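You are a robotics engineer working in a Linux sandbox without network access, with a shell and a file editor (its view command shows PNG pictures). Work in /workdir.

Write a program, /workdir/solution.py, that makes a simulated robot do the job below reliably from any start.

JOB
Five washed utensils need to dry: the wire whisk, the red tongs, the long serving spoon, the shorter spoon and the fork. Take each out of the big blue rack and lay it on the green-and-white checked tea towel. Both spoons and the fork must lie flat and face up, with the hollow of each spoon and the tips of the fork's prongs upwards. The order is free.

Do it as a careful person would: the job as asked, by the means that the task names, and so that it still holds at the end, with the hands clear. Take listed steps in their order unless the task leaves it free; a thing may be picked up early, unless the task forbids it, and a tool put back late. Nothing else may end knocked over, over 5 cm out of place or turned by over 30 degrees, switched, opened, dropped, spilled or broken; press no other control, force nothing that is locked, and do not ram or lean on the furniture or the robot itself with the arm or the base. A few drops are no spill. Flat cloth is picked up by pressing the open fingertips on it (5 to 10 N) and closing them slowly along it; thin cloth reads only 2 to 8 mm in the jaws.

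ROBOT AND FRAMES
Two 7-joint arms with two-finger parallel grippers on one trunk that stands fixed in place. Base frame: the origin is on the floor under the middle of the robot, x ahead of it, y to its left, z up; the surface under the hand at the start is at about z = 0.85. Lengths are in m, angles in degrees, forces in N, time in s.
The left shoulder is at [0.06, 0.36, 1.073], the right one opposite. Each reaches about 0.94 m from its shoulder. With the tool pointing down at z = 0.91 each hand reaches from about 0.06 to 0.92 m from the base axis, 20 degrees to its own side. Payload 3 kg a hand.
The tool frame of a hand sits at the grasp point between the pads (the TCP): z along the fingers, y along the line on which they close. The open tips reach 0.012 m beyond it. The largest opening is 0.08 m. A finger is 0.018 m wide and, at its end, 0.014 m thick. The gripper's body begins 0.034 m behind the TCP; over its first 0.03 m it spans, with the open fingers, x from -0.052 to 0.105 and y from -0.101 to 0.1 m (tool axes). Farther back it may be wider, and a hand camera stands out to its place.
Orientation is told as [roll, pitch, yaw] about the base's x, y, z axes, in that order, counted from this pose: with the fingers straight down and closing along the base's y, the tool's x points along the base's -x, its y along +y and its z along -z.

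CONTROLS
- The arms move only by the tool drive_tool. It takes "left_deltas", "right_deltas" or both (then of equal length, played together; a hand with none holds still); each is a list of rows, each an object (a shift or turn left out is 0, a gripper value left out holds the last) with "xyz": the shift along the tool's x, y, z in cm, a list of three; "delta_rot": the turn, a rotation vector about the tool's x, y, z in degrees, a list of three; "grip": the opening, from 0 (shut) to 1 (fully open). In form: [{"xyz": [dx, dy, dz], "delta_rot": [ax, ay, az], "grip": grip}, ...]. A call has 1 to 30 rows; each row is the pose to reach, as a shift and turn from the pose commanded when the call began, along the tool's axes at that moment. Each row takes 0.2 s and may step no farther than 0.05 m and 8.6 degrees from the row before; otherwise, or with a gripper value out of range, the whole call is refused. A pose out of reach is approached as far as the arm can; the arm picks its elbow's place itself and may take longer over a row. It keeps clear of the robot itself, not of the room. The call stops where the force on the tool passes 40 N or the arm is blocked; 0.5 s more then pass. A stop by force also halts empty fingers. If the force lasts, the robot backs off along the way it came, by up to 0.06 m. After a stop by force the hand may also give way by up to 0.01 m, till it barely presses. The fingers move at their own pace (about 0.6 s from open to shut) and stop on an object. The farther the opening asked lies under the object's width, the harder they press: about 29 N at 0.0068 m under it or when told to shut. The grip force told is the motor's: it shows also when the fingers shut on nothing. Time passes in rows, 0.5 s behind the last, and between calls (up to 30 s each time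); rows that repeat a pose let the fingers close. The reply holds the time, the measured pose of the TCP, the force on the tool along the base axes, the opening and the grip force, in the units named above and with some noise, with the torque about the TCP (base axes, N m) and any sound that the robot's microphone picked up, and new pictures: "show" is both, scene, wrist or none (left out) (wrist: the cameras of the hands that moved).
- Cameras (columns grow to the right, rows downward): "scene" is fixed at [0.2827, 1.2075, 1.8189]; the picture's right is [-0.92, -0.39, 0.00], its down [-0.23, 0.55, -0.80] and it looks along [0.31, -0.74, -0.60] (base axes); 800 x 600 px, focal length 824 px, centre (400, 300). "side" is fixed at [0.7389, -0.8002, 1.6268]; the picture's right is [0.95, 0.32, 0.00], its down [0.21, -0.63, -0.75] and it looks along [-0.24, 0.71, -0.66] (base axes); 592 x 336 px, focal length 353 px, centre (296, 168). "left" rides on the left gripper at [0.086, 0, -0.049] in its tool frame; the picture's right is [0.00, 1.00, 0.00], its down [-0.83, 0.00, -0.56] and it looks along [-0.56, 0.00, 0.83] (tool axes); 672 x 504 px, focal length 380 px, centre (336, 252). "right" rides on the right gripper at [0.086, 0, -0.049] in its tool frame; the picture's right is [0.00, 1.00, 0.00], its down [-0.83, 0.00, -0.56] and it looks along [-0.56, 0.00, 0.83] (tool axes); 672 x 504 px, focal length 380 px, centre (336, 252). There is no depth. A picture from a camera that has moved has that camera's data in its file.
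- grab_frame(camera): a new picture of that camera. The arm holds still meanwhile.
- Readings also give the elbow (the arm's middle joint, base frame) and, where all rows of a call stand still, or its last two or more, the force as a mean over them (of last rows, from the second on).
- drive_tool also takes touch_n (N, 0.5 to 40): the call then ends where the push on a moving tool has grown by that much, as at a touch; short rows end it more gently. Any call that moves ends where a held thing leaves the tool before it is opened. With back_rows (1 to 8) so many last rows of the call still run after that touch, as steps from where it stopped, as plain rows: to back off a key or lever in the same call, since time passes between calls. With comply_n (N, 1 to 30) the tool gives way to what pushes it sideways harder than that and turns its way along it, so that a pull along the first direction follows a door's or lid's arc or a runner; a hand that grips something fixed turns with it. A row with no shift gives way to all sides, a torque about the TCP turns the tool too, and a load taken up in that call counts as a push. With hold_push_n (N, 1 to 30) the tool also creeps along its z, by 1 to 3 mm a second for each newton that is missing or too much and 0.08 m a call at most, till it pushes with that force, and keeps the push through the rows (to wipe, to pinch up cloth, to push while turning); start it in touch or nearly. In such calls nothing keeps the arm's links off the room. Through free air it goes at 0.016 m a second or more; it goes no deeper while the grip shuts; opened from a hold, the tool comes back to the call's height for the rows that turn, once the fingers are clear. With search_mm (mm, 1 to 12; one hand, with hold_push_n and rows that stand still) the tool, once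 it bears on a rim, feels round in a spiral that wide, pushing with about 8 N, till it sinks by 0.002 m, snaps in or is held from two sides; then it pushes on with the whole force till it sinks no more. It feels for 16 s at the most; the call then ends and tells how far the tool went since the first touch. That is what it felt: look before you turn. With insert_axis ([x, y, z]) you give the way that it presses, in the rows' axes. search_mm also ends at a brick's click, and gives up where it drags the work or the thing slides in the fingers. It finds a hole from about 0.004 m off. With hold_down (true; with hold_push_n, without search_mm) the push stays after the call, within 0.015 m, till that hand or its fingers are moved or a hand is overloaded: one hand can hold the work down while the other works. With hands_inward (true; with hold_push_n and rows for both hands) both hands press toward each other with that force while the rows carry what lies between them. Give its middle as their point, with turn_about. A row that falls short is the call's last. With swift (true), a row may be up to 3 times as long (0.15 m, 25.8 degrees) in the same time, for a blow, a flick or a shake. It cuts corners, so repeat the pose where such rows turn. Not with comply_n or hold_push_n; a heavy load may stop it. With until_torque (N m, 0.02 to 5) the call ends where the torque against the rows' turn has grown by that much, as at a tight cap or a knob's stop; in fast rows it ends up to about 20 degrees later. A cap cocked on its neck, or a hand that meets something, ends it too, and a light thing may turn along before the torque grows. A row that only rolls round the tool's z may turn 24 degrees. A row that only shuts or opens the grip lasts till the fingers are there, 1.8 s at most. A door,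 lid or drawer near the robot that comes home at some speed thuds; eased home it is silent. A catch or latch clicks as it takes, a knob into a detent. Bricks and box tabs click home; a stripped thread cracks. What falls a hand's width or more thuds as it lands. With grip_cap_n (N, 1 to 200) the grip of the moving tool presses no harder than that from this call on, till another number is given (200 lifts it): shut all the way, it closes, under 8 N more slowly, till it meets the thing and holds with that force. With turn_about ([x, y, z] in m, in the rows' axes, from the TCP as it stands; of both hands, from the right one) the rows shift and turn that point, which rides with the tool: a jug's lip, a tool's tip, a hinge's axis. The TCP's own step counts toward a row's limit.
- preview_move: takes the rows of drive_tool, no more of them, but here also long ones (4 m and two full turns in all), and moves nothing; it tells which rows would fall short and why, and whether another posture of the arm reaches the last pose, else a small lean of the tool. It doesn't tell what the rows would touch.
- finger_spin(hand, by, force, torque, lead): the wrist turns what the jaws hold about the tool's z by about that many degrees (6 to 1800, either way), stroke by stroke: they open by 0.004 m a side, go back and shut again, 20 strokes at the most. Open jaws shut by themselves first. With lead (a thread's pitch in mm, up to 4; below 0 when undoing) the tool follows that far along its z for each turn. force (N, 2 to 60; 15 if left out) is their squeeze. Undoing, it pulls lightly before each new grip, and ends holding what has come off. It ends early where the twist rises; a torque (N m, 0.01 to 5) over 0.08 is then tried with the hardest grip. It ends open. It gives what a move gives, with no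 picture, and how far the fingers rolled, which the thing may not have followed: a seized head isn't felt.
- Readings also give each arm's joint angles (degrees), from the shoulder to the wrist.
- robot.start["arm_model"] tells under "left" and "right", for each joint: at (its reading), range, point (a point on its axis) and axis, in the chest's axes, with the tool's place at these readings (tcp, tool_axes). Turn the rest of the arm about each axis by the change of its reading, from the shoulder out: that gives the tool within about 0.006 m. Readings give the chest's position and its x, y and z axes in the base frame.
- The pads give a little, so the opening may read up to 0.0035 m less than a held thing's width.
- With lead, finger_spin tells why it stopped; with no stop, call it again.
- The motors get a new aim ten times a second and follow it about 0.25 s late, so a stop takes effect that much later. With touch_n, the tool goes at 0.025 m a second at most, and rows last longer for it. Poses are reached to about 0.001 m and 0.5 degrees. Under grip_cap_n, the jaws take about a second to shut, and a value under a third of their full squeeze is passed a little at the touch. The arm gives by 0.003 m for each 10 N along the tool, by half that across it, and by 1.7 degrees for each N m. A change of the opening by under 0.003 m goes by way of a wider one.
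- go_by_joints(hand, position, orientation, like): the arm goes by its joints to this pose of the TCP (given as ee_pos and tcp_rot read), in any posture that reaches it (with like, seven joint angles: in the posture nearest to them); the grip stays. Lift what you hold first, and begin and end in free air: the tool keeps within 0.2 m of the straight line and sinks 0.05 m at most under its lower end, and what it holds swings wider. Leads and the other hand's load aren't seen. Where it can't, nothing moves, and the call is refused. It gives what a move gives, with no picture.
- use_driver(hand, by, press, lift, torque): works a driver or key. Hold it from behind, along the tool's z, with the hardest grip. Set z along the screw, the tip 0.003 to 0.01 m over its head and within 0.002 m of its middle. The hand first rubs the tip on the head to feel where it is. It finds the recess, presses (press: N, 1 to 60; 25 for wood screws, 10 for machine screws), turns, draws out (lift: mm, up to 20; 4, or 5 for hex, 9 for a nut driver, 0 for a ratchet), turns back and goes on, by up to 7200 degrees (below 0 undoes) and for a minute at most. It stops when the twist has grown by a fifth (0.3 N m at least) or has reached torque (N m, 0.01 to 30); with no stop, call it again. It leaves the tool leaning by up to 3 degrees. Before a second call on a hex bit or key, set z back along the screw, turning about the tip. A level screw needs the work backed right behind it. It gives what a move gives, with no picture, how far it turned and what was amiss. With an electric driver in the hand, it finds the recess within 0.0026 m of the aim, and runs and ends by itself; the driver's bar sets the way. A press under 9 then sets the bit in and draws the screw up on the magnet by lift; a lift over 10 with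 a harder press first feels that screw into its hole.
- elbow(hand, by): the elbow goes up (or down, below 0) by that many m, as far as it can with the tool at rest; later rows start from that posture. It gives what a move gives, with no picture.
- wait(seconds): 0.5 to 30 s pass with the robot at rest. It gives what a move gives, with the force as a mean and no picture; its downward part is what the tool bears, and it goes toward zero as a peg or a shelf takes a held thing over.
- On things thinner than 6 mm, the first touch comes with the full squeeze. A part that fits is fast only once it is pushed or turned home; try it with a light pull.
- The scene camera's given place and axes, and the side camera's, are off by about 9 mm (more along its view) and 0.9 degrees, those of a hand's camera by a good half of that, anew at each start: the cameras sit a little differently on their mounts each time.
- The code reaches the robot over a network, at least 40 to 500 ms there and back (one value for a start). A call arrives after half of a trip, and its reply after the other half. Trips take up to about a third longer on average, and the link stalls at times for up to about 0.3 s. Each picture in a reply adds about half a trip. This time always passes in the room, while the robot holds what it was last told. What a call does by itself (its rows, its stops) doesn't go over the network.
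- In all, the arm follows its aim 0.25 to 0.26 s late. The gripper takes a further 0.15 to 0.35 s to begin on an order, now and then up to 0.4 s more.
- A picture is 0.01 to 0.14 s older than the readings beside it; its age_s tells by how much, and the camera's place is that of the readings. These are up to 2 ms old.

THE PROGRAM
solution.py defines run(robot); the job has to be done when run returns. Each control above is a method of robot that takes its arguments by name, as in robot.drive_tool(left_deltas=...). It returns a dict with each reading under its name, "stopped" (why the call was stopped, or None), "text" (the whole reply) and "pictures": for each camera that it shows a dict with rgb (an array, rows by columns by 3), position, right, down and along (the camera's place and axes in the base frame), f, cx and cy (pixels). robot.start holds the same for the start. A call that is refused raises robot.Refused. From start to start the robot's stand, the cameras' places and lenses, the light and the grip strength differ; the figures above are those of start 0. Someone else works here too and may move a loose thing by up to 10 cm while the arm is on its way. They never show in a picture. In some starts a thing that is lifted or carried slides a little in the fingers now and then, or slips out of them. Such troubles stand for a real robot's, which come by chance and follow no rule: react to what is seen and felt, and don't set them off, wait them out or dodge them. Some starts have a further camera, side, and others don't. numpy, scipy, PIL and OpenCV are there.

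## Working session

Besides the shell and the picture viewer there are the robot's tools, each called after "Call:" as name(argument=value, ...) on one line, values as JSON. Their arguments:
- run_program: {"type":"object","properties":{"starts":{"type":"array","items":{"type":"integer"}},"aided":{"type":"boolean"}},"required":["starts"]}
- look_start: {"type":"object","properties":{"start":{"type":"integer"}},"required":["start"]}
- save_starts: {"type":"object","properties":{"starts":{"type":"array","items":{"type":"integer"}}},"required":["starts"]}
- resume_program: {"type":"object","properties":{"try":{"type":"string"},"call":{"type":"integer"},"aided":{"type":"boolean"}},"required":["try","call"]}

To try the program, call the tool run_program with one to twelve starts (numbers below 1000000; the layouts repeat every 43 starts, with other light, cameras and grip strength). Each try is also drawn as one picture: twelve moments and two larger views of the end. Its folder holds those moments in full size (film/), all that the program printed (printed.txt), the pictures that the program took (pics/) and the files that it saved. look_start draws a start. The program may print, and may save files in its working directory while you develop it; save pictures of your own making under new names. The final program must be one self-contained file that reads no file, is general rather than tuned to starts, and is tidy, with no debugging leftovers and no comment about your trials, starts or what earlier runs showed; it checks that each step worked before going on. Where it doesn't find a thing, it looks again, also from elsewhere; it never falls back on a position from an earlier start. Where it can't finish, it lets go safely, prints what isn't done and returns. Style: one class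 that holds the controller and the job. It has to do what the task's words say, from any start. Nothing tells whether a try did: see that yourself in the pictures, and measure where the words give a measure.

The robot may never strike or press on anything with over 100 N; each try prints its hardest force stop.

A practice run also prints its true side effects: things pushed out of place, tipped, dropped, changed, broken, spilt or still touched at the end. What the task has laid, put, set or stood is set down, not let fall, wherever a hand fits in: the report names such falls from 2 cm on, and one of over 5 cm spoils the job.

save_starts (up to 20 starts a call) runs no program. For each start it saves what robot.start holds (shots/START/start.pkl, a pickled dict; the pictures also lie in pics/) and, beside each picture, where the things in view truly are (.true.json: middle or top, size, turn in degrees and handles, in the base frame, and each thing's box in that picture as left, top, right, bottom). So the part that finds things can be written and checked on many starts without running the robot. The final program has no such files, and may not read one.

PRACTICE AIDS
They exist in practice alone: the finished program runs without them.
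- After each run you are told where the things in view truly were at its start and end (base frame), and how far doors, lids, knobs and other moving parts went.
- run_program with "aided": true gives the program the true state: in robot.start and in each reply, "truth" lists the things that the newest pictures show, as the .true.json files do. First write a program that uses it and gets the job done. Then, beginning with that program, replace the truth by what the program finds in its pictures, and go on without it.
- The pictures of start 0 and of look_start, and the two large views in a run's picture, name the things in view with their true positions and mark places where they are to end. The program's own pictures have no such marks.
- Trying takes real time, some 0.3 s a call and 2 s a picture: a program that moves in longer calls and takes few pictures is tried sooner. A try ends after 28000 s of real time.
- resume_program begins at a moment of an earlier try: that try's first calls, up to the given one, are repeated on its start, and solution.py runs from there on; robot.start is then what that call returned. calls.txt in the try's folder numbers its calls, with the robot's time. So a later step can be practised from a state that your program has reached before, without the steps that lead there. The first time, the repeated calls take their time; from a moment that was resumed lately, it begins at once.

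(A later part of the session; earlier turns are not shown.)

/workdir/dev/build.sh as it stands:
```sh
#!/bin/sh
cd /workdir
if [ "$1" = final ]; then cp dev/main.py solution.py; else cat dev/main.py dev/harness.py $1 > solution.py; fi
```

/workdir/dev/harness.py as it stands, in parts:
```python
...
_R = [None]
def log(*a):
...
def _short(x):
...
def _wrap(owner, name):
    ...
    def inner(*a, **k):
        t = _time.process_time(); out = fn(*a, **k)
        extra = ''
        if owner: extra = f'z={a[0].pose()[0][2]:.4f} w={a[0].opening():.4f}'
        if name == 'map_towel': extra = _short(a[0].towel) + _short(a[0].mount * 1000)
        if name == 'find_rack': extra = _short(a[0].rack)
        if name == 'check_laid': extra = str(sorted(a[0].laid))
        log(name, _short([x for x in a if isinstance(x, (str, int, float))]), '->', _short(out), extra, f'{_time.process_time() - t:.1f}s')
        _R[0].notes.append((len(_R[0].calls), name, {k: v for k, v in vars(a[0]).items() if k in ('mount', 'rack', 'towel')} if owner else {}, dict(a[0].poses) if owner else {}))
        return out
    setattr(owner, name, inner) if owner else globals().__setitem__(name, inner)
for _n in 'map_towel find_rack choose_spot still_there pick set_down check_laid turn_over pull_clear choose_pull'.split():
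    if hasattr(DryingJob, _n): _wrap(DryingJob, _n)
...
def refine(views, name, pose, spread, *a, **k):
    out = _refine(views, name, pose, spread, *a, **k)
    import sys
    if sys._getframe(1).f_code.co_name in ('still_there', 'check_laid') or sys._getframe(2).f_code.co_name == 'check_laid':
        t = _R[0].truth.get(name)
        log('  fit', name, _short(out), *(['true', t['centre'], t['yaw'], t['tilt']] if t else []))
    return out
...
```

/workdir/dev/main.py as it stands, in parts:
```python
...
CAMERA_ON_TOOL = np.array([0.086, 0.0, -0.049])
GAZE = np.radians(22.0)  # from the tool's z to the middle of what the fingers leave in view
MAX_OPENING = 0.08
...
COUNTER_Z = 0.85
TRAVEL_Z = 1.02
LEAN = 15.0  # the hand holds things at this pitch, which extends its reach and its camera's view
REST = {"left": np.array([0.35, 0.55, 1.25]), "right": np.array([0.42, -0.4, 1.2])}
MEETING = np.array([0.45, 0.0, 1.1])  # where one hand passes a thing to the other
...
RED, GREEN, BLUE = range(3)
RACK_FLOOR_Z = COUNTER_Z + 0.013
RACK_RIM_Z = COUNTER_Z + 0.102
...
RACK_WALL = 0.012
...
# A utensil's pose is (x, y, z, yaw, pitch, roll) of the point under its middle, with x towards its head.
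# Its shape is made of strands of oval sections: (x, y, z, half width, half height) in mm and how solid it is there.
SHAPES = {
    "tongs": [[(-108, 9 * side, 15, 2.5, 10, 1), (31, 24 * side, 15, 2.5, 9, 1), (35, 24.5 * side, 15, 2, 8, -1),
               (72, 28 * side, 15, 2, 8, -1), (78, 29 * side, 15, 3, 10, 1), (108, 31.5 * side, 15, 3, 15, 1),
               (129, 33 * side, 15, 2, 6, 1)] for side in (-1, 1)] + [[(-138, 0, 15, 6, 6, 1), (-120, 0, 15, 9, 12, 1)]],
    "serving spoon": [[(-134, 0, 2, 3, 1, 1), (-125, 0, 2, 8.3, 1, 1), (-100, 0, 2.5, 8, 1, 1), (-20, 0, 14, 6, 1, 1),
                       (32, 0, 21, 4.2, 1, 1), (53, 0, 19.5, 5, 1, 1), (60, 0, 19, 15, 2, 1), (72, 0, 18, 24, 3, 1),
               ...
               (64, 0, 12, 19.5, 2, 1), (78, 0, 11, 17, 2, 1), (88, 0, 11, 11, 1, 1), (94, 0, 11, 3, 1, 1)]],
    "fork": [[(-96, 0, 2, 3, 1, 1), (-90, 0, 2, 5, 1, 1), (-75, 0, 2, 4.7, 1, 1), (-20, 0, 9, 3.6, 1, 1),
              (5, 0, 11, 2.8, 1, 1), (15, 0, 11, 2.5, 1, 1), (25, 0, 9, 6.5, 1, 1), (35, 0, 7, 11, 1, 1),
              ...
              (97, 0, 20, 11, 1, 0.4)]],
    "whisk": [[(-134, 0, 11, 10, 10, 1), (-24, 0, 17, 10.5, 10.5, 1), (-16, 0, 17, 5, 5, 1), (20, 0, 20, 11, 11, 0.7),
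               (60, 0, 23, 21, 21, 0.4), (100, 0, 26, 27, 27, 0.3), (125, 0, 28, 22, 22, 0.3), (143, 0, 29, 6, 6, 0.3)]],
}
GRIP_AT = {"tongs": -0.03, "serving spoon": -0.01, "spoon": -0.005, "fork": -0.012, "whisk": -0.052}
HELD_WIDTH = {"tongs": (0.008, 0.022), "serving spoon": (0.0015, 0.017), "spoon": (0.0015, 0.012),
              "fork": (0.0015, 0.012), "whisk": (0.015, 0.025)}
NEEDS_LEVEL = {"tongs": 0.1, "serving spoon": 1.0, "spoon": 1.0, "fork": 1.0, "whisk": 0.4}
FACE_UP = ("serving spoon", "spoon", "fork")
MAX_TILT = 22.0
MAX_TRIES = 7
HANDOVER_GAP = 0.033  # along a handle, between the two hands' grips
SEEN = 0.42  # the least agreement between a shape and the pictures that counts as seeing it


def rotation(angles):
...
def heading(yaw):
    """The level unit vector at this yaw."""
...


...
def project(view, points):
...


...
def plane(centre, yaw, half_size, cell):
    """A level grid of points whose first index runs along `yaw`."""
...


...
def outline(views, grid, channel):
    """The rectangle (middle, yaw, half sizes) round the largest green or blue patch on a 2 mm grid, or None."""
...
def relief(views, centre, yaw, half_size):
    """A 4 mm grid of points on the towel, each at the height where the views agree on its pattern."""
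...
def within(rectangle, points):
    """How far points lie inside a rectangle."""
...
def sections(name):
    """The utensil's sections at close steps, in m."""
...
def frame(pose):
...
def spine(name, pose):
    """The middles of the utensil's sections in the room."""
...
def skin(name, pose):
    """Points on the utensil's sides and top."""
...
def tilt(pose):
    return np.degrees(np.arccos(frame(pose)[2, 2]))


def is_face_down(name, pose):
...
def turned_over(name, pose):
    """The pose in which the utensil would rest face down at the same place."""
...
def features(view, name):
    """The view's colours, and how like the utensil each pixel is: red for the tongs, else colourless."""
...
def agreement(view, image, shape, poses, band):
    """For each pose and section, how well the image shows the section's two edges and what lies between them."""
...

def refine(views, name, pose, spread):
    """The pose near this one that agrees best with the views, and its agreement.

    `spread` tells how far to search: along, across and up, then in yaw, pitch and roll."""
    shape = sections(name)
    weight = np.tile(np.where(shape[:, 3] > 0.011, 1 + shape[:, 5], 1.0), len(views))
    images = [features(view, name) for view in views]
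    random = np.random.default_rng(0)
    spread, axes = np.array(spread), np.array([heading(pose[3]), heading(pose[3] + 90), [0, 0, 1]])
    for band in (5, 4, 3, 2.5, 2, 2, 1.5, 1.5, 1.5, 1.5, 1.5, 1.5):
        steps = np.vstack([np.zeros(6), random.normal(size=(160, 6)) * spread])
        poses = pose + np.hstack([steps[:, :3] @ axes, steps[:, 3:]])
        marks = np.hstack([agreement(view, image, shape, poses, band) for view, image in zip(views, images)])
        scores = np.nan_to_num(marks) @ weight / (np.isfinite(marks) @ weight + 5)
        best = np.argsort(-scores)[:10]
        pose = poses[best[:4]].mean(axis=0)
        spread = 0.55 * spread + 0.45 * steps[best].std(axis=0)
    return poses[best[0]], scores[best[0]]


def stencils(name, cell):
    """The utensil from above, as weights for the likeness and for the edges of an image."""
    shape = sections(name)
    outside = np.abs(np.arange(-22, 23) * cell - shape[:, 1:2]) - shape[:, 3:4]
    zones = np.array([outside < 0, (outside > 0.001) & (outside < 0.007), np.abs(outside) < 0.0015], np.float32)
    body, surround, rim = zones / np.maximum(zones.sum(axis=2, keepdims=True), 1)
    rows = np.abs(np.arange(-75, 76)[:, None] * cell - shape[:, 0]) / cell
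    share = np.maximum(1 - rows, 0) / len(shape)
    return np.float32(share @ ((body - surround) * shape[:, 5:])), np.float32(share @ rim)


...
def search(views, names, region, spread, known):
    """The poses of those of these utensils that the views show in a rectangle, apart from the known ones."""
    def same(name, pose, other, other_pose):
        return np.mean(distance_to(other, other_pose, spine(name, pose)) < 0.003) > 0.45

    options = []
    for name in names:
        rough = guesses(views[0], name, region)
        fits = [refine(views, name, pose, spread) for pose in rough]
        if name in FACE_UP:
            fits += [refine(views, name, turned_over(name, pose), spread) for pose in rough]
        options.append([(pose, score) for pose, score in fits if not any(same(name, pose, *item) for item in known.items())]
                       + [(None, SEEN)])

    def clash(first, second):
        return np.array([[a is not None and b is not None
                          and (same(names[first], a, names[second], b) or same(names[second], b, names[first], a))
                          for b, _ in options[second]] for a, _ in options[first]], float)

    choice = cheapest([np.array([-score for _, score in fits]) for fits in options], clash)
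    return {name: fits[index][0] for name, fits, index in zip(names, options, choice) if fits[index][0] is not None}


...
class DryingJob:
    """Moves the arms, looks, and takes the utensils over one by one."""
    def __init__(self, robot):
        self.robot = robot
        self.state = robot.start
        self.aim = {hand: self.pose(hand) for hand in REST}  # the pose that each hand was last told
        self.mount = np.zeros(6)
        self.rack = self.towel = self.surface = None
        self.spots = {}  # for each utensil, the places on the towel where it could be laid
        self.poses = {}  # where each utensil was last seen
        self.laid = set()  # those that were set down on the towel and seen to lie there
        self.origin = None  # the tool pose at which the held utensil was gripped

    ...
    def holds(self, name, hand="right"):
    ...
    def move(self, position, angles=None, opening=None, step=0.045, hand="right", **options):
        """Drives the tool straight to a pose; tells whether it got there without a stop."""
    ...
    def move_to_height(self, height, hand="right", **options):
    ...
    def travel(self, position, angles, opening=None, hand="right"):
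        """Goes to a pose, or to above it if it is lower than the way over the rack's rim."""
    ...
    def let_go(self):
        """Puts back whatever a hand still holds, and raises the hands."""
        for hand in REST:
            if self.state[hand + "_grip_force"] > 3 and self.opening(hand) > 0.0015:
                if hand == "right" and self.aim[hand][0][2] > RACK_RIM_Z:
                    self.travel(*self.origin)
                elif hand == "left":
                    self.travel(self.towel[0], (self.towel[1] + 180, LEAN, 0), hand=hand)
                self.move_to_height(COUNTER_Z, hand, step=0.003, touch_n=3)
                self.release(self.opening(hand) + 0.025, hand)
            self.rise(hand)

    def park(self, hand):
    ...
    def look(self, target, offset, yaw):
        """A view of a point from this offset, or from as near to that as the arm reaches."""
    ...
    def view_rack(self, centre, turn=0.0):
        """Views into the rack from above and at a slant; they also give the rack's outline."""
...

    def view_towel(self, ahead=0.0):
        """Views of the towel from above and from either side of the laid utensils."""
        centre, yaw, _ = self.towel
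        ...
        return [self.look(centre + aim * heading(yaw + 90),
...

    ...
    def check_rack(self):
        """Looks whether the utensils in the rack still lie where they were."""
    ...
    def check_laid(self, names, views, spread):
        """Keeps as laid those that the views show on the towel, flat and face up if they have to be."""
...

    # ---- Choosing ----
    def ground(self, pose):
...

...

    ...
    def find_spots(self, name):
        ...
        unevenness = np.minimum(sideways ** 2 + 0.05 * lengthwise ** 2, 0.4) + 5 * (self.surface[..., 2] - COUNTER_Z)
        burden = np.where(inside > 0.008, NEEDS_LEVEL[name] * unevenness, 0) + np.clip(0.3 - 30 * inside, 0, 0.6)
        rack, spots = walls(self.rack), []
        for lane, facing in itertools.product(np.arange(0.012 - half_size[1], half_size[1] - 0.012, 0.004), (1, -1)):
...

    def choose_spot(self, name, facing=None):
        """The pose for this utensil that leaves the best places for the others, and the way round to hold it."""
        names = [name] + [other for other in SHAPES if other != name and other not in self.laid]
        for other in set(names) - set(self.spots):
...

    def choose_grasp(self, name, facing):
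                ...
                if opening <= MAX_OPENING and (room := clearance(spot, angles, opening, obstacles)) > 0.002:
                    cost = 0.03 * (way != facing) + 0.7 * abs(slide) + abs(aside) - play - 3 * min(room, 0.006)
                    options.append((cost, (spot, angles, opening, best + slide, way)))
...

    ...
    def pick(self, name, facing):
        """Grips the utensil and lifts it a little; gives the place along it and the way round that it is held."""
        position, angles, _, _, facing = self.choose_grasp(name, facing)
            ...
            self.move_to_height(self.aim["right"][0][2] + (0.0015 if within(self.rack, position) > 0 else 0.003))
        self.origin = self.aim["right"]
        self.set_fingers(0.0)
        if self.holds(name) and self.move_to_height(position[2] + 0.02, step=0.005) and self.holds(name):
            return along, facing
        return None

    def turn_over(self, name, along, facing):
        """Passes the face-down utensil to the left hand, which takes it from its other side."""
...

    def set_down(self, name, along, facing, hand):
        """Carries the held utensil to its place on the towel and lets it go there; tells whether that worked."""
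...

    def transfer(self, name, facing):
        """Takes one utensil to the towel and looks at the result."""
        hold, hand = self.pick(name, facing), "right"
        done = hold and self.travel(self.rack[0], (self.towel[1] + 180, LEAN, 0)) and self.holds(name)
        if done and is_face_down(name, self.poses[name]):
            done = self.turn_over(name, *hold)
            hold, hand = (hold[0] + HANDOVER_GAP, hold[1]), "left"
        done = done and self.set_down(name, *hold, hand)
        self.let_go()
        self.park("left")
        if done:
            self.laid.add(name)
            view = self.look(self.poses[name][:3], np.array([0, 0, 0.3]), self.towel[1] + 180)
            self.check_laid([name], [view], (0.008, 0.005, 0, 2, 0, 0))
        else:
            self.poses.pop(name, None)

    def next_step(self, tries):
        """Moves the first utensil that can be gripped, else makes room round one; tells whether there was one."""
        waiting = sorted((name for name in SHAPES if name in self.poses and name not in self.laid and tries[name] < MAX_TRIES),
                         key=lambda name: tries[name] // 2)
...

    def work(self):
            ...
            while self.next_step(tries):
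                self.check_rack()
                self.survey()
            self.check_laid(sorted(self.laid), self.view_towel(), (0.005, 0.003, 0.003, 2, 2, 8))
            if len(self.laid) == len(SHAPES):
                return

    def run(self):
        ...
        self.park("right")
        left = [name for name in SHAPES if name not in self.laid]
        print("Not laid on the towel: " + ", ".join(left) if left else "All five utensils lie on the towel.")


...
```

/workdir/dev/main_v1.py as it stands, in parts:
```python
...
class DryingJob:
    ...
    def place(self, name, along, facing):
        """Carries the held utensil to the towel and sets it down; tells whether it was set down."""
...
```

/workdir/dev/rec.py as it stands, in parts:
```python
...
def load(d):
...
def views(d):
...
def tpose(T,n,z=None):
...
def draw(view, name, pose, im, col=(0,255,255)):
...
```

View /workdir/dev/v.png

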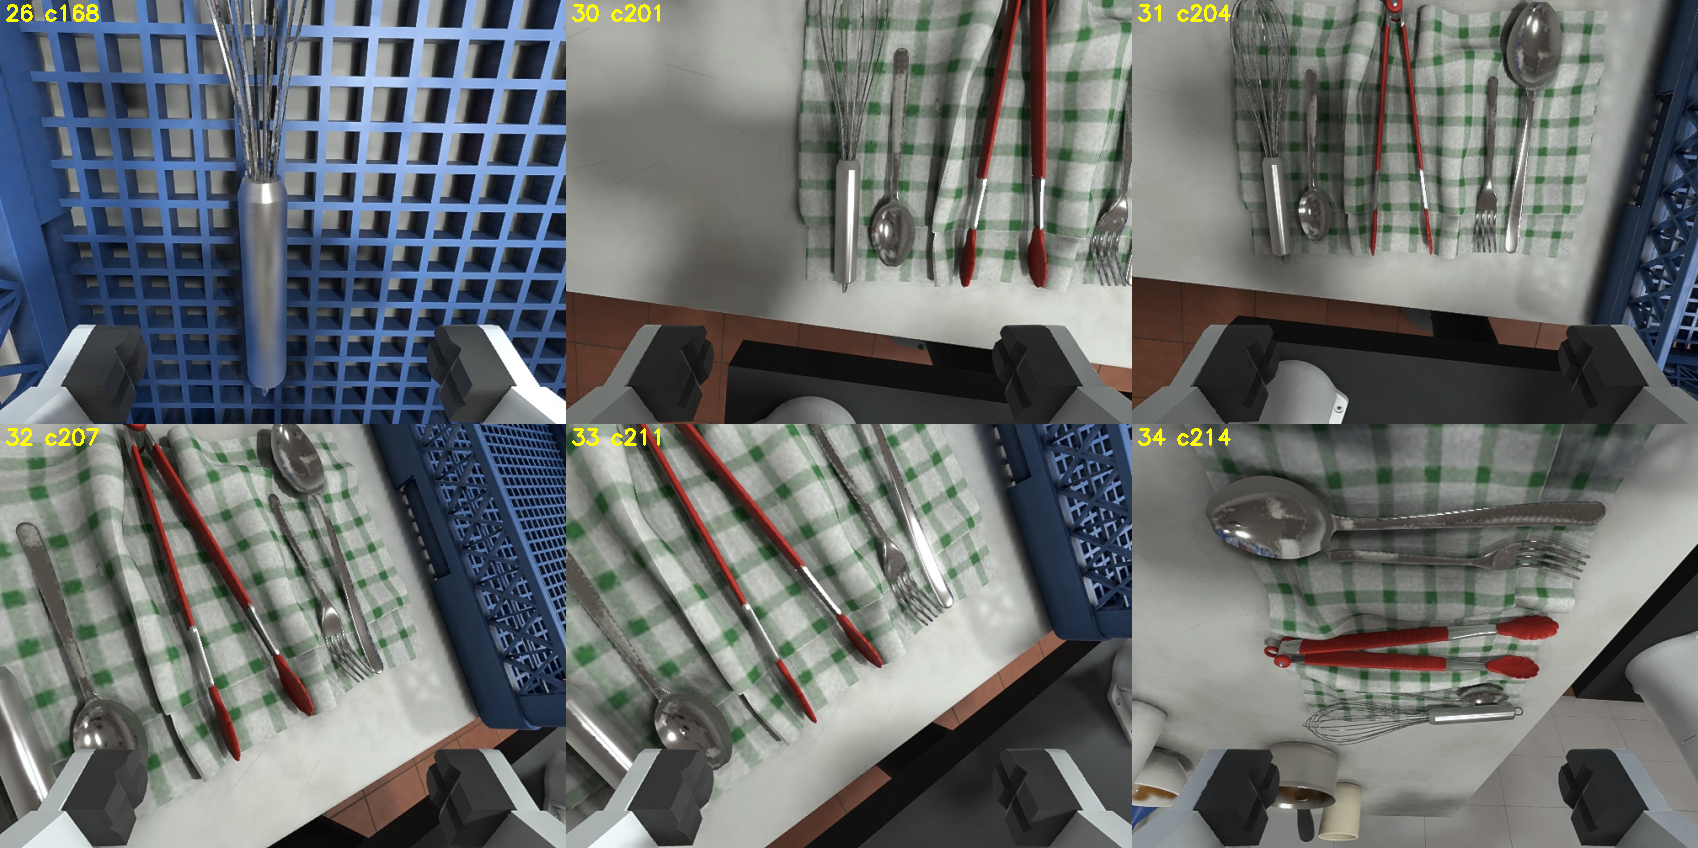

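```bash
cd /workdir && python3 - <<'E'
import re
s=open('dev/main.py').read()
old=s[s.index('def refine('):s.index('def stencils(')]
new='''def refine(views, name, pose, spread):
    """The pose near this one that agrees best with the views, and its agreement.

    `spread` tells how far to search: along, across and up, then in yaw, pitch and roll."""
    shape = sections(name)
    end = shape[:, 0].min()
    beyond = shape[shape[:, 0] < end + 0.025][2:] - [0.03, 0, 0, 0, 0, 0]  # a handle that goes on here counts against
    weight = np.where(shape[:, 3] > 0.011, WIDE(shape[:, 5]), 1.0)
    weight, shape = np.tile(np.append(weight, np.full(len(beyond), -VOID)), len(views)), np.vstack([shape, beyond])
    images = [features(view, name) for view in views]
    random = np.random.default_rng(0)
    spread, axes = np.array(spread), np.array([heading(pose[3]), heading(pose[3] + 90), [0, 0, 1]])
    for band in (5, 4, 3, 2.5, 2, 2, 1.5, 1.5, 1.5, 1.5, 1.5, 1.5):
        steps = np.vstack([np.zeros(6), random.normal(size=(160, 6)) * spread])
        poses = pose + np.hstack([steps[:, :3] @ axes, steps[:, 3:]])
        marks = np.hstack([agreement(view, image, shape, poses, band) for view, image in zip(views, images)])
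        marks = np.where(weight < 0, np.maximum(marks - BASE, 0), marks)
        scores = np.nan_to_num(marks) @ weight / (np.isfinite(marks) @ np.maximum(weight, 0) + 5)
        best = np.argsort(-scores)[:10]
        pose = poses[best[:4]].mean(axis=0)
        spread = 0.55 * spread + 0.45 * steps[best].std(axis=0)
    return poses[best[0]], scores[best[0]]


'''
open('dev/mtest.py','w').write(s.replace(old,'VOID=1;BASE=0.3;WIDE=lambda s:1+s\n'+new))
E
cat > dev/t13.py <<'E'
import sys,glob,pickle,os; sys.path.insert(0,'dev')
import numpy as np, mtest as M, rec
np.set_printoptions(precision=3,suppress=True,linewidth=200)
cases=[]
for d in ['runs/012_start3','runs/012_start4','runs/012_start9']:
    V,info=rec.views(d); N=pickle.load(open(d+'/notes.pkl','rb'))
    for v in V:
        tags=[n for n in N if n[0]==v['call']+1]
        z=v['state']['right_ee_pos'][2]
        for n in M.SHAPES:
            if n not in v['truth'] or v['call']<20: continue
            p=rec.tpose(v['truth'],n); inr=M.within(info['rack'],p[:3])>0; p[2]=0.863 if inr else 0.852
            px=M.project(v,M.spine(n,p)); vis=np.mean((px>0).all(1)&(px<[672,400]).all(1))
            low=z<0.96 and np.linalg.norm(p[:2]-v['state']['right_ee_pos'][:2])<0.06
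            if low or (z>1 and vis>0.8 and v['axes'][2,2]<-0.93 and v['call']<215): cases.append((n,'low' if low else 'rack' if inr else 'towel',v,p))
rng=np.random.default_rng(0); sel={}
for c in cases: sel.setdefault(c[:2],[]).append(c)
for cfg in [(0,0.3,lambda s:1+s),(1,0.3,lambda s:1+s),(2,0.3,lambda s:2*s)]:
    M.VOID,M.BASE,M.WIDE=cfg; print(cfg[:2])
    for k in sorted(sel):
        R=[]
        for n,_,v,p in sel[k][:7]:
            q,s=M.refine([v],n,p+np.append(0.008*M.heading(p[3]),[0,0,0]),(0.02,0.002,0,1,0,0)); R.append(((q-p)[:3]@M.heading(p[3])*1000,s))
        R=np.array(R); print('  %-14s %-6s'%k,'along',R[:,0].round().astype(int),'score %.2f..%.2f'%(R[:,1].min(),R[:,1].max()))
E
python3 dev/t13.py
```

```text
(0, 0.3)
  fork           low    along [ 0 15  2] score 0.74..0.86
  fork           rack   along [-12  -4  -2  -1  -6  -7  -8] score 0.57..0.69
  fork           towel  along [-2  0 -2 -1 -1  0 -2] score 0.60..0.75
  serving spoon  low    along [-5 -5 -2 -1] score 0.70..0.76
  serving spoon  rack   along [-2 -3 -2 -2 -3 -2] score 0.64..0.76
  serving spoon  towel  along [-3 -2 -2 -2 -1 -2  0] score 0.69..0.81
  spoon          low    along [ 0 -2  6] score 0.74..0.92
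  spoon          rack   along [ -8  -6  -7  -2  -4  -3 -11] score 0.64..0.73
  spoon          towel  along [ 1  1  1  0 -2 -2  0] score 0.68..0.87
  tongs          low    along [4 2 3] score 0.98..1.01
  tongs          rack   along [3 2 3] score 1.13..1.15
  tongs          towel  along [1 4 3 3 4 0 1] score 1.02..1.10
  whisk          low    along [ 0  6  1 18] score 0.57..0.68
  whisk          rack   along [ 0 -1 -1 -2 -1 -2 -1] score 0.57..0.64
  whisk          towel  along [34  2 -1 -3 46 13] score 0.48..0.62
(1, 0.3)
  fork           low    along [ 0 -1  2] score 0.73..0.84
  fork           rack   along [-12  -7  -9  -4 -10 -10  -8] score 0.57..0.69
  fork           towel  along [-2  0 -2 -1 -1  0 -2] score 0.60..0.75
  serving spoon  low    along [-5 -5 -2 -1] score 0.70..0.78
  serving spoon  rack   along [-2 -3 -2 -2 -3 -2] score 0.64..0.76
  serving spoon  towel  along [-3 -2 -2 -2 -1 -2  0] score 0.69..0.81
  spoon          low    along [ 0 -2  6] score 0.74..0.91
  spoon          rack   along [ -8  -6  -7  -2  -1  -3 -11] score 0.64..0.73
  spoon          towel  along [ 1  1  1  0 -2 -2  0] score 0.68..0.87
  tongs          low    along [4 2 3] score 0.98..1.01
  tongs          rack   along [3 2 3] score 1.13..1.15
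  tongs          towel  along [1 4 3 3 4 0 1] score 1.02..1.10
  whisk          low    along [ 0  6 18 18] score 0.55..0.69
  whisk          rack   along [ 0 -1 -1 -2 -1 -2 -1] score 0.57..0.64
  whisk          towel  along [ 8  2 -1 -3 23 17] score 0.48..0.60
(2, 0.3)
  fork           low    along [ 0 -1  2] score 0.73..0.86
  fork           rack   along [-11  -9  -9  -6 -10 -10  -7] score 0.58..0.71
  fork           towel  along [-2  0 -2 -1 -1  0 -2] score 0.63..0.78
  serving spoon  low    along [-5 -5 -2 -1] score 0.70..0.78
  serving spoon  rack   along [-2 -3 -2 -2 -3 -2] score 0.64..0.76
  serving spoon  towel  along [-3 -2 -2 -2 -1 -2  0] score 0.69..0.81
  spoon          low    along [ 0 -2  7] score 0.74..0.91
  spoon          rack   along [ -8  -6  -7  -2  -4  -3 -11] score 0.64..0.73
  spoon          towel  along [ 1  1  1  0 -2 -2 -1] score 0.68..0.87
  tongs          low    along [4 2 3] score 0.98..1.01
  tongs          rack   along [3 2 3] score 1.13..1.15
  tongs          towel  along [1 4 3 3 4 0 1] score 1.02..1.10
  whisk          low    along [0 6 0 0] score 0.61..0.68
  whisk          rack   along [ 0 -1 -1 -2 -1 -2 -1] score 0.62..0.71
  whisk          towel  along [ 9  2 -1 -3 25 20] score 0.51..0.64
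```

```bash
cd /workdir && sed -i 's/^for cfg in .*/for cfg in [(0,0.3,lambda s:2*s),(0,0.3,lambda s:2*s*s)]:/' dev/t13.py && cat >> dev/t13.py <<'E'
    V,info=rec.views('runs/012_start9'); top=V[0]; rk=[v for v in V if v['call']>215 and v['call']<222][-1]
    for n in M.SHAPES:
        a=[M.refine([top],n,np.array([*info['towel'][0]+l*M.heading(96),rng.choice([6,186]),0,0]),(0.008,0.005,0,2,0,0))[1] for l in np.arange(-0.16,0.17,0.04)]
        b=[M.refine([rk],n,np.array([0.54+l,-0.28,0.863,270,0,0]),(0.02,0.002,0,1,0,0))[1] for l in np.arange(-0.16,0.17,0.04)]
        print('  null',n,'towel %.2f..%.2f rack %.2f..%.2f'%(min(a),max(a),min(b),max(b)))
E
python3 dev/t13.py | grep -v "tongs  \|serving spoon  "
```

```text
(0, 0.3)
  fork           low    along [ 0 -1  2] score 0.75..0.87
  fork           rack   along [-12  -9  -1  -3  -6 -10  -8] score 0.59..0.72
  fork           towel  along [-2  0 -2 -1 -1  0 -2] score 0.63..0.78
  spoon          low    along [ 0 -2  6] score 0.74..0.92
  spoon          rack   along [ -8  -6  -7  -2  -4  -3 -11] score 0.64..0.73
  spoon          towel  along [ 1  1  1  0 -2 -2  0] score 0.68..0.87
  whisk          low    along [ 0 -1  0  0] score 0.61..0.69
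  whisk          rack   along [ 0 -1 -1 -2 -1 -2 -1] score 0.63..0.71
  whisk          towel  along [34  2 -1 -3 25 23] score 0.52..0.64
  null tongs towel 0.15..0.22 rack 0.21..0.28
  null serving spoon towel 0.20..0.44 rack 0.38..0.51
  null spoon towel 0.29..0.39 rack 0.31..0.42
  null fork towel 0.30..0.47 rack 0.30..0.43
  null whisk towel 0.26..0.43 rack 0.24..0.34
(0, 0.3)
  fork           low    along [ 0 -1  2] score 0.77..0.89
  fork           rack   along [-12  -9  -2  -1  -6 -10  -7] score 0.62..0.76
  fork           towel  along [-2  0 -2 -1 -1  2 -2] score 0.67..0.81
  spoon          low    along [ 0 -2  6] score 0.74..0.92
  spoon          rack   along [ -8  -6  -7  -2  -4  -3 -11] score 0.64..0.73
  spoon          towel  along [ 1  1  1  0 -2 -2  0] score 0.68..0.87
  whisk          low    along [ 0 -1  0  0] score 0.62..0.68
  whisk          rack   along [ 0 -1 -1 -2 -1 -2 -1] score 0.69..0.79
  whisk          towel  along [  8   2 -11   5  25  21] score 0.55..0.70
  null tongs towel 0.15..0.22 rack 0.21..0.28
  null serving spoon towel 0.20..0.37 rack 0.38..0.51
  null spoon towel 0.32..0.41 rack 0.31..0.42
  null fork towel 0.33..0.48 rack 0.31..0.42
  null whisk towel 0.35..0.46 rack 0.26..0.36
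```

```bash
cd /workdir && cat > dev/t14.py <<'E'
import sys,glob,pickle,os; sys.path.insert(0,'dev')
import numpy as np, main as M, rec, cv2
np.set_printoptions(precision=2,suppress=True,linewidth=200)
V,info=rec.views('runs/012_start3'); V=[v for v in V if 202<v['call']<215]
ims=[]
for n,p in (('serving spoon',[0.5052,0.3031,0.8558,184.,2.,5.8]),('spoon',[0.5022,0.0832,0.8509,4.6,0.2,0.6])):
    p=np.array(p); row=[]
    for r in (-20,-10,0,10,20,30):
        q=p.copy(); q[5]=r; 
        q[:3]+=(M.frame(p)-M.frame(q))@[0,0,0.012]
        q,s=M.refine(V,n,q,(0.003,0.002,0.002,1,1,0)); row.append(s)
    print(n,np.array(row))
    row=[]
    for v in V:
        im=cv2.resize(v['rgb'],None,fx=3,fy=3,interpolation=cv2.INTER_CUBIC); rec.draw(v,n,p,im,(255,255,0))
        c=(M.project(v,M.spine(n,p)[-18])*3).astype(int); im=np.pad(im,((900,900),(900,900),(0,0))); c=np.clip(c+900,200,[im.shape[1]-200,im.shape[0]-200])
        row.append(im[c[1]-200:c[1]+200,c[0]-200:c[0]+200,::-1])
    ims.append(np.hstack(row))
cv2.imwrite('dev/v.png',np.vstack(ims))
E
python3 dev/t14.py
```

```text
serving spoon [0.57 0.6  0.65 0.67 0.61 0.5 ]
spoon [0.62 0.68 0.75 0.66 0.59 0.5 ]
```

View /workdir/dev/v.png

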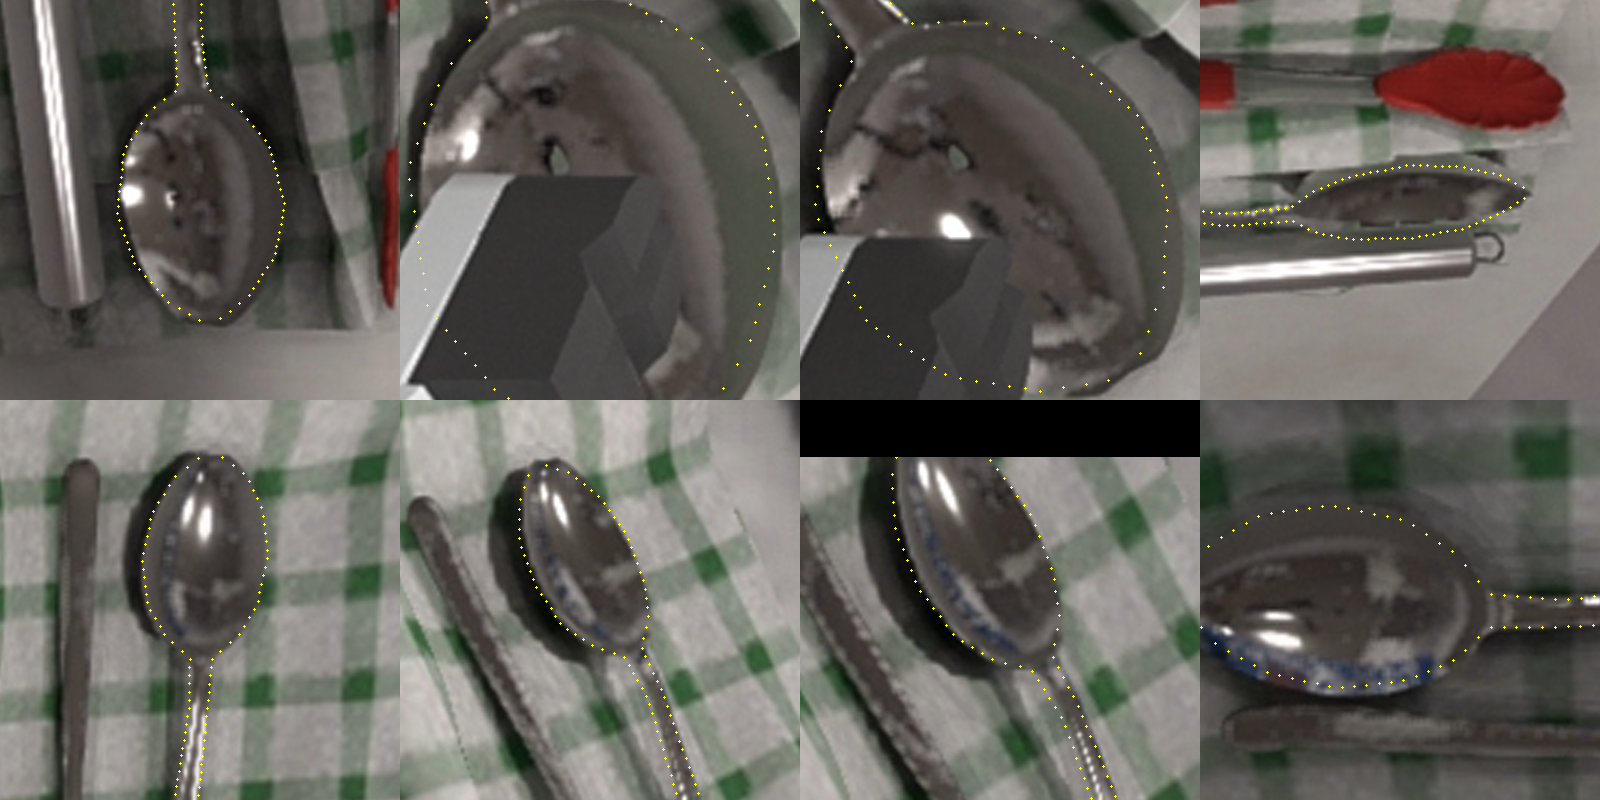

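```bash
cd /workdir && cp dev/main.py dev/main_v2.py && python3 - <<'E'
s=open('dev/main.py').read()
def rep(a,b,n=1):
    global s
    assert s.count(a)==n,(a,s.count(a)); s=s.replace(a,b)
def between(a,b,new):
    global s
    i=s.index(a); j=s.index(b,i); s=s[:i]+new+s[j:]
rep('GAZE = np.radians(22.0)','GAZE = np.radians(27.0)')
rep('TRAVEL_Z = 1.02\n','TRAVEL_Z = 1.02\nCARRY_Z = 1.15  # a utensil clears the rack\'s rim from here even if it swings down in the fingers\n')
# order of the shapes = order of work
i=s.index('    "serving spoon": [[(-134'); j=s.index('    "fork": [[(-96'); k=s.index('    "whisk": [[(-134'); l=s.index('}\nGRIP_AT')
s=s[:i]+s[k:l]+s[j:k]+s[i:j]+s[l:]
rep("# Its shape is made of strands of oval sections: (x, y, z, half width, half height) in mm and how solid it is there.\n",
    "# Its shape is made of strands of oval sections: (x, y, z, half width, half height) in mm and how solid it is there.\n# The spoons come last, so that nothing that is laid later can rock them.\n")
between('GRIP_AT = ','NEEDS_LEVEL','''GRIP_AT = {"tongs": -0.005, "whisk": -0.045, "fork": -0.008, "serving spoon": 0.012, "spoon": 0.0}
HELD_WIDTH = {"tongs": (0.008, 0.024), "whisk": (0.015, 0.025), "fork": (0.0015, 0.012),
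              "serving spoon": (0.0015, 0.017), "spoon": (0.0015, 0.012)}
''')
rep('NEEDS_LEVEL = {"tongs": 0.1, "serving spoon": 1.0, "spoon": 1.0, "fork": 1.0, "whisk": 0.4}','NEEDS_LEVEL = {"tongs": 0.1, "whisk": 0.3, "fork": 0.7, "serving spoon": 1.0, "spoon": 1.0}')
rep('FACE_UP = ("serving spoon", "spoon", "fork")','FACE_UP = ("fork", "serving spoon", "spoon")')
rep('SEEN = 0.42  # the least agreement between a shape and the pictures that counts as seeing it\n',
    'SEEN = 0.42  # the least agreement between a shape and the pictures that counts as seeing it\nSURE = 0.58  # and the agreement that needs no second look\n')
rep('np.arccos(frame(pose)[2, 2])','np.arccos(np.clip(frame(pose)[2, 2], -1, 1))')
rep('1 + shape[:, 5], 1.0)','2 * shape[:, 5], 1.0)')
rep('"""The poses of those of these utensils that the views show in a rectangle, apart from the known ones."""',
    '"""Pose and agreement of those of these utensils that the views show in a rectangle, apart from the known ones."""')
rep('return {name: fits[index][0] for name','return {name: fits[index] for name')
rep('        self.laid = set()  # those that were set down on the towel and seen to lie there\n',
    '        self.lifted = set()  # those that have been in the hand\n        self.laid = set()  # those that were set down on the towel when they last left the hand\n')
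between('    def view_towel(','    # ---- Choosing ----','''    def view_towel(self, turn=0.0):
        """Views of the towel and the counter round it, from above and at a slant."""
        centre, yaw, _ = self.towel
        return [self.look(centre, np.array([0, 0, 0.46]), yaw + 90 + turn),
                self.look(centre, [0, 0, 0.32] - 0.2 * heading(yaw + 90 - turn), yaw + 90 - turn)]

    def find_rack(self, centre):
        """Outlines the rack, and finds the utensils in it."""
        for turn in (0.0, 90.0, -90.0):
            views = self.view_rack(centre, turn)
            if self.rack is not None:
                self.poses = {name: pose for name, (pose, _) in self.search_rack(views, list(SHAPES)).items()}
                return
            rough = outline(views, plane(centre, 0, (0.45, 0.45), 0.002), BLUE)
            centre = centre if rough is None else rough[0]
        raise RuntimeError("the rack's outline can't be made out")

    def missing(self):
        return [name for name in SHAPES if name not in self.poses]

    def search_rack(self, views, names):
        floor = np.array([*self.rack[0][:2], RACK_FLOOR_Z]), self.rack[1], self.rack[2] - RACK_WALL
        return search(views, names, floor, (0.008, 0.002, 0.001, 2, 0.5, 0), self.poses)

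    def search_counter(self, views, names):
        return search(views, names, (*self.towel[:2], self.towel[2] + 0.08), (0.008, 0.003, 0.004, 2, 2, 5), self.poses)

    def survey(self):
        """Finds the utensils whose place isn't known: in the rack, else on the counter, and then from elsewhere."""
        if self.missing():
            self.poses = {name: pose for name, pose in self.poses.items() if within(self.rack, pose[:3]) < 0}
        likely = {}
        for turn, in_rack in itertools.product((0.0, 90.0), (True, False)):
            if not self.missing():
                return
            found = (self.search_rack(self.view_rack(self.rack[0], turn), self.missing()) if in_rack
                     else self.search_counter(self.view_towel(turn), self.missing()))
            for name, (pose, score) in found.items():
                if score > SURE or in_rack and name not in self.lifted:
                    self.poses[name] = pose
                elif score > likely.get(name, (None, 0.0))[1]:
                    likely[name] = pose, score
        self.poses.update({name: likely[name][0] for name in self.missing() if name in likely})

    def still_there(self, name, view):
        """Tells whether the view shows the utensil where it was, and notes its exact pose; else forgets its place."""
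        before = self.poses.pop(name)
        (pose, score), (_, shifted) = (refine([view], name, before, (along, 0.002, 0, 1, 0, 0)) for along in (0.003, 0.025))
        if (score > max(SEEN, shifted - 0.05) and abs((pose - before)[:3] @ heading(before[3] + 90)) < 0.006
                and abs(pose[3] - before[3]) < 4):
            self.poses[name] = pose
        return name in self.poses

    def inspect(self, name, closely):
        """Looks how a laid utensil lies; forgets its place if it isn't there."""
        before = self.poses.pop(name)
        yaw = self.towel[1]
        views = [self.look(before[:3], np.array([0, 0, 0.3]), yaw + 180)]
        starts, spread = [before], (0.006, 0.005, 0, 2, 0, 0)
        if closely:
            head = spine(name, before)[-15]
            views += [self.look(head, [0, 0, 0.21] + aside * heading(yaw + 90), yaw + turn)
                      for aside, turn in ((0.15, 180), (-0.17, 90))]
            starts, spread = [before, turned_over(name, before)], (0.005, 0.003, 0.003, 2, 2, 10)
        pose, score = max((refine(views, name, start, spread) for start in starts), key=lambda fit: fit[1])
        if score > SEEN:
            self.poses[name] = pose

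    def is_done(self, name):
        """Whether the utensil was set down and is seen on the towel, flat and face up if it has to be."""
        return (name in self.laid and name in self.poses
                and np.mean(within(self.towel, spine(name, self.poses[name])) > 0) > 0.8
                and (name not in FACE_UP or tilt(self.poses[name]) < MAX_TILT))

''')
rep('other != name and other not in self.laid]','other != name and not self.is_done(other)]')
rep('cost = 0.03 * (way != facing) + 0.7','cost = 0.03 * NEEDS_LEVEL[name] * (way != facing) + 0.7')
rep('''        self.origin = self.aim["right"]
''','''        self.origin = self.aim["right"]
        self.laid.discard(name)
''')
rep('''        if self.holds(name) and self.move_to_height(position[2] + 0.02, step=0.005) and self.holds(name):
            return along, facing
        return None
''','''        if not self.holds(name):
            return None
        self.lifted.add(name)
        lifted = self.move_to_height(position[2] + 0.02, step=0.005) and self.move_to_height(TRAVEL_Z, step=0.03)
        return (along, facing) if lifted and self.holds(name) else None
''')
rep('"""Grips the utensil and lifts it a little; gives','"""Grips the utensil and lifts it; gives')
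rep('''    def turn_over(self''','''    def carry(self, position, angles):
        """Takes what the right hand holds to above a point, high over the rack's rim."""
        here = self.aim["right"][0]
        if within(self.rack, here) > 0 or within(self.rack, position) > 0:
            above = here if within(self.rack, here) > 0 else self.towel[0]
            return self.move([*above[:2], CARRY_Z]) and self.move([*position[:2], CARRY_Z], angles)
        return self.move([*position[:2], CARRY_Z], angles)

    def turn_over(self''')
between('    def transfer(','    def next_step(','''    def transfer(self, name, facing):
        """Takes one utensil to the towel and looks at the result."""
        hold, hand = self.pick(name, facing), "right"
        angles = self.towel[1] + 180, LEAN, 0
        done = hold and (within(self.rack, self.origin[0]) < 0 or self.carry(self.rack[0], angles))
        done = done and self.carry(self.towel[0], angles) and self.holds(name)
        if done and is_face_down(name, self.poses[name]):
            done = self.turn_over(name, *hold)
            hold, hand = (hold[0] + HANDOVER_GAP, hold[1]), "left"
        done = done and self.set_down(name, *hold, hand)
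        self.let_go()
        self.park("left")
        if done:
            self.laid.add(name)
            self.inspect(name, closely=False)
        else:
            self.poses.pop(name, None)

''')
rep('if name in self.poses and name not in self.laid and tries[name] < MAX_TRIES),','if name in self.poses and not self.is_done(name) and tries[name] < MAX_TRIES),')
rep('''                self.check_rack()
''','')
rep('''            self.check_laid(sorted(self.laid), self.view_towel(), (0.005, 0.003, 0.003, 2, 2, 8))
            if len(self.laid) == len(SHAPES):
''','''            for name in filter(self.is_done, SHAPES):
                self.inspect(name, closely=name in FACE_UP)
            if all(map(self.is_done, SHAPES)):
''')
rep('left = [name for name in SHAPES if name not in self.laid]','left = [name for name in SHAPES if not self.is_done(name)]')
rep('''                if hand == "right" and self.aim[hand][0][2] > RACK_RIM_Z:
                    self.travel(*self.origin)''','''                if hand == "right" and self.aim[hand][0][2] > RACK_RIM_Z:
                    if within(self.rack, self.origin[0]) > 0:
                        self.carry(*self.origin)
                    self.travel(*self.origin)''')
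open('dev/main.py','w').write(s)
h=open('dev/harness.py').read()
h=h.replace("'map_towel find_rack choose_spot still_there pick set_down check_laid turn_over pull_clear choose_pull'","'map_towel find_rack choose_spot pick set_down inspect turn_over pull_clear choose_pull'")
h=h.replace("in ('still_there', 'check_laid') or sys._getframe(2).f_code.co_name == 'check_laid'","in ('still_there', 'inspect') or sys._getframe(2).f_code.co_name in ('still_there', 'inspect')")
h=h.replace("        if name == 'check_laid': extra = str(sorted(a[0].laid))\n","        if name == 'inspect': extra = str(a[0].is_done(a[1]))\n")
h=h.replace("        if name == 'find_rack'","        if name == 'search': extra = ' '.join(f'{k}:{v[1]:.2f}' for k, v in out.items()); _R[0].notes.append((len(_R[0].calls), name, {}, out)); log(name, extra, '|', _short({k: v[0] for k, v in out.items()})); return out\n        if name == 'find_rack'")
open('dev/harness.py','w').write(h)
E
cat > dev/t15.py <<'E'
# layouts chosen offline from recorded towel maps
import sys,glob,pickle,os; sys.path.insert(0,'dev')
import numpy as np, main as M, rec, cv2
np.set_printoptions(precision=3,suppress=True,linewidth=200)
def job(d):
    f='dev/cache_'+os.path.basename(d)+'.pkl'
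    if not os.path.exists(f):
        V,info=rec.views(d); V=V[:6]
        box=M.outline(V,M.plane(info['towel'][0],0,(0.33,0.33),0.002),M.GREEN)
        pickle.dump((info,M.relief(V,*box[:2],box[2]+[0.052,0.028]),V[0]['state']),open(f,'wb'))
    info,surf,st=pickle.load(open(f,'rb'))
    class R: start=st
    j=M.DryingJob(R); j.rack,j.towel,j.surface=info['rack'],info['towel'],surf; return j
if __name__=='__main__':
  ims=[]
  for d in sys.argv[1:]:
    j=job(d); h=np.clip((j.surface[...,2]-0.85)/0.03,0,1); im=cv2.applyColorMap((h*255).astype(np.uint8),cv2.COLORMAP_VIRIDIS); im[M.within(j.towel,j.surface)<0]//=3
    im=cv2.resize(im,None,fx=4,fy=4); o=j.surface[0,0]; out=[]
    for n in M.SHAPES:
        fc,p=j.choose_spot(n); j.poses[n]=p; j.laid.add(n)
        c=[c for c,w,q in j.spots[n] if q is p][0]
        out.append('%s v=%.3f u=%.3f f=%d c=%.3f'%(n[:5],(p[:3]-j.towel[0])@M.heading(j.towel[1]+90),(p[:3]-j.towel[0])@M.heading(j.towel[1]),fc,c))
        for q in M.skin(n,p)[:2*len(M.sections(n))]: cv2.circle(im,(int((q-o)@M.heading(j.towel[1]+90)*1000+2),int((q-o)@M.heading(j.towel[1])*1000+2)),1,(255,255,255),-1)
    print(d[5:],' | '.join(out)); ims.append(cv2.resize(im,(440,380)))
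  while len(ims)%4: ims.append(ims[0]*0)
  cv2.imwrite('dev/v.png',np.vstack([np.hstack(ims[i:i+4]) for i in range(0,len(ims),4)]))
E
python3 dev/t15.py runs/012_start{1,3,4,9}
```

```text
012_start1 tongs v=0.004 u=-0.000 f=1 c=0.063 | whisk v=-0.128 u=-0.000 f=1 c=0.093 | fork v=-0.084 u=-0.015 f=-1 c=0.026 | servi v=0.152 u=-0.000 f=1 c=0.092 | spoon v=0.112 u=-0.030 f=-1 c=0.037
012_start3 tongs v=0.017 u=0.000 f=-1 c=0.058 | whisk v=0.149 u=-0.000 f=1 c=0.078 | fork v=-0.119 u=-0.030 f=1 c=0.037 | servi v=0.101 u=0.000 f=-1 c=0.084 | spoon v=-0.083 u=-0.030 f=-1 c=0.031
012_start4 tongs v=0.015 u=-0.000 f=-1 c=0.065 | whisk v=-0.133 u=-0.000 f=1 c=0.085 | fork v=-0.089 u=-0.015 f=-1 c=0.024 | servi v=0.155 u=0.000 f=1 c=0.085 | spoon v=0.111 u=-0.030 f=-1 c=0.035
012_start9 tongs v=0.011 u=-0.000 f=-1 c=0.056 | whisk v=-0.145 u=-0.000 f=-1 c=0.092 | fork v=0.099 u=-0.030 f=1 c=0.040 | servi v=-0.097 u=0.000 f=1 c=0.078 | spoon v=0.139 u=-0.030 f=-1 c=0.046
```

View /workdir/dev/v.png

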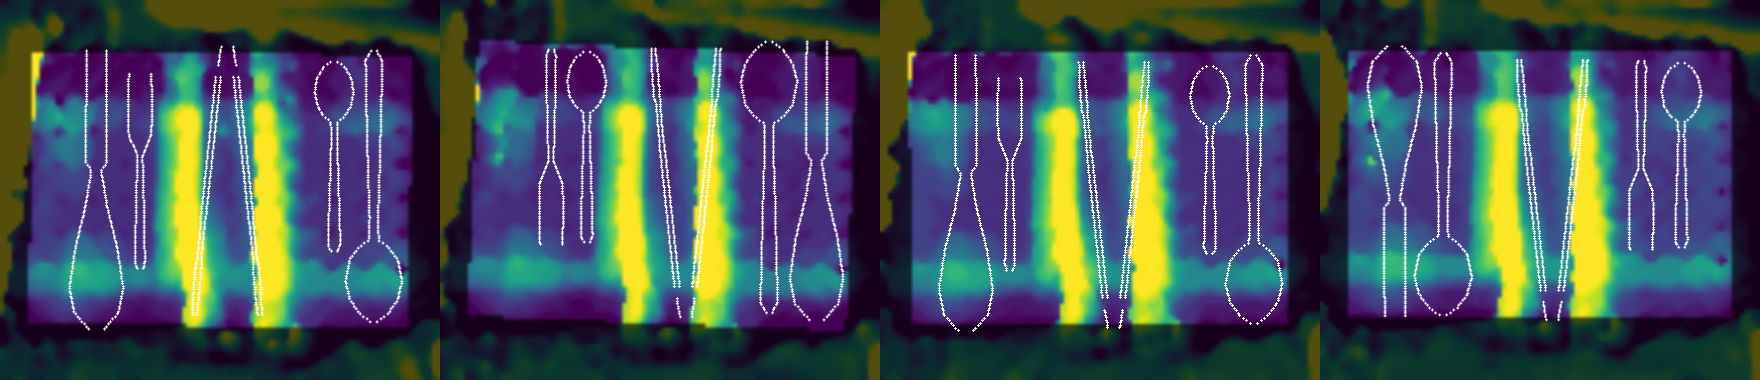

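```bash
cd /workdir && python3 - <<'E'
s=open('dev/main.py').read()
a="        burden = np.where(inside > 0.008, NEEDS_LEVEL[name] * unevenness, 0) + np.clip(0.3 - 30 * inside, 0, 0.6)\n"
b="""        unevenness = np.where(inside > 0.008, unevenness, 0)
        unevenness = np.mean([cv2.dilate(unevenness, np.ones((1, cells))) for cells in (1, 5, 9)], axis=0)  # folds shift
        burden = NEEDS_LEVEL[name] * unevenness + np.clip(0.3 - 30 * inside, 0, 0.6)
"""
assert a in s; open('dev/main.py','w').write(s.replace(a,b))
E
python3 dev/t15.py runs/012_start{1,3,4,9} runs/010_start{3,4} runs/008_start26 2>&1 | tail -8; dev/build.sh; python3 -c "import solution"
```

```text
    j=job(d); h=np.clip((j.surface[...,2]-0.85)/0.03,0,1); im=cv2.applyColorMap((h*255).astype(np.uint8),cv2.COLORMAP_VIRIDIS); im[M.within(j.towel,j.surface)<0]//=3
  File "/workdir/dev/t15.py", line 8, in job
    V,info=rec.views(d); V=V[:6]
           ~~~~~~~~~^^^
  File "/workdir/dev/rec.py", line 17, in views
    N=pickle.load(open(d+'/notes.pkl','rb')); info=[n[2] for n in N if n[2].get('rack') is not None]
                  ~~~~^^^^^^^^^^^^^^^^^^^^^
FileNotFoundError: [Errno 2] No such file or directory: 'runs/008_start26/notes.pkl'
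```

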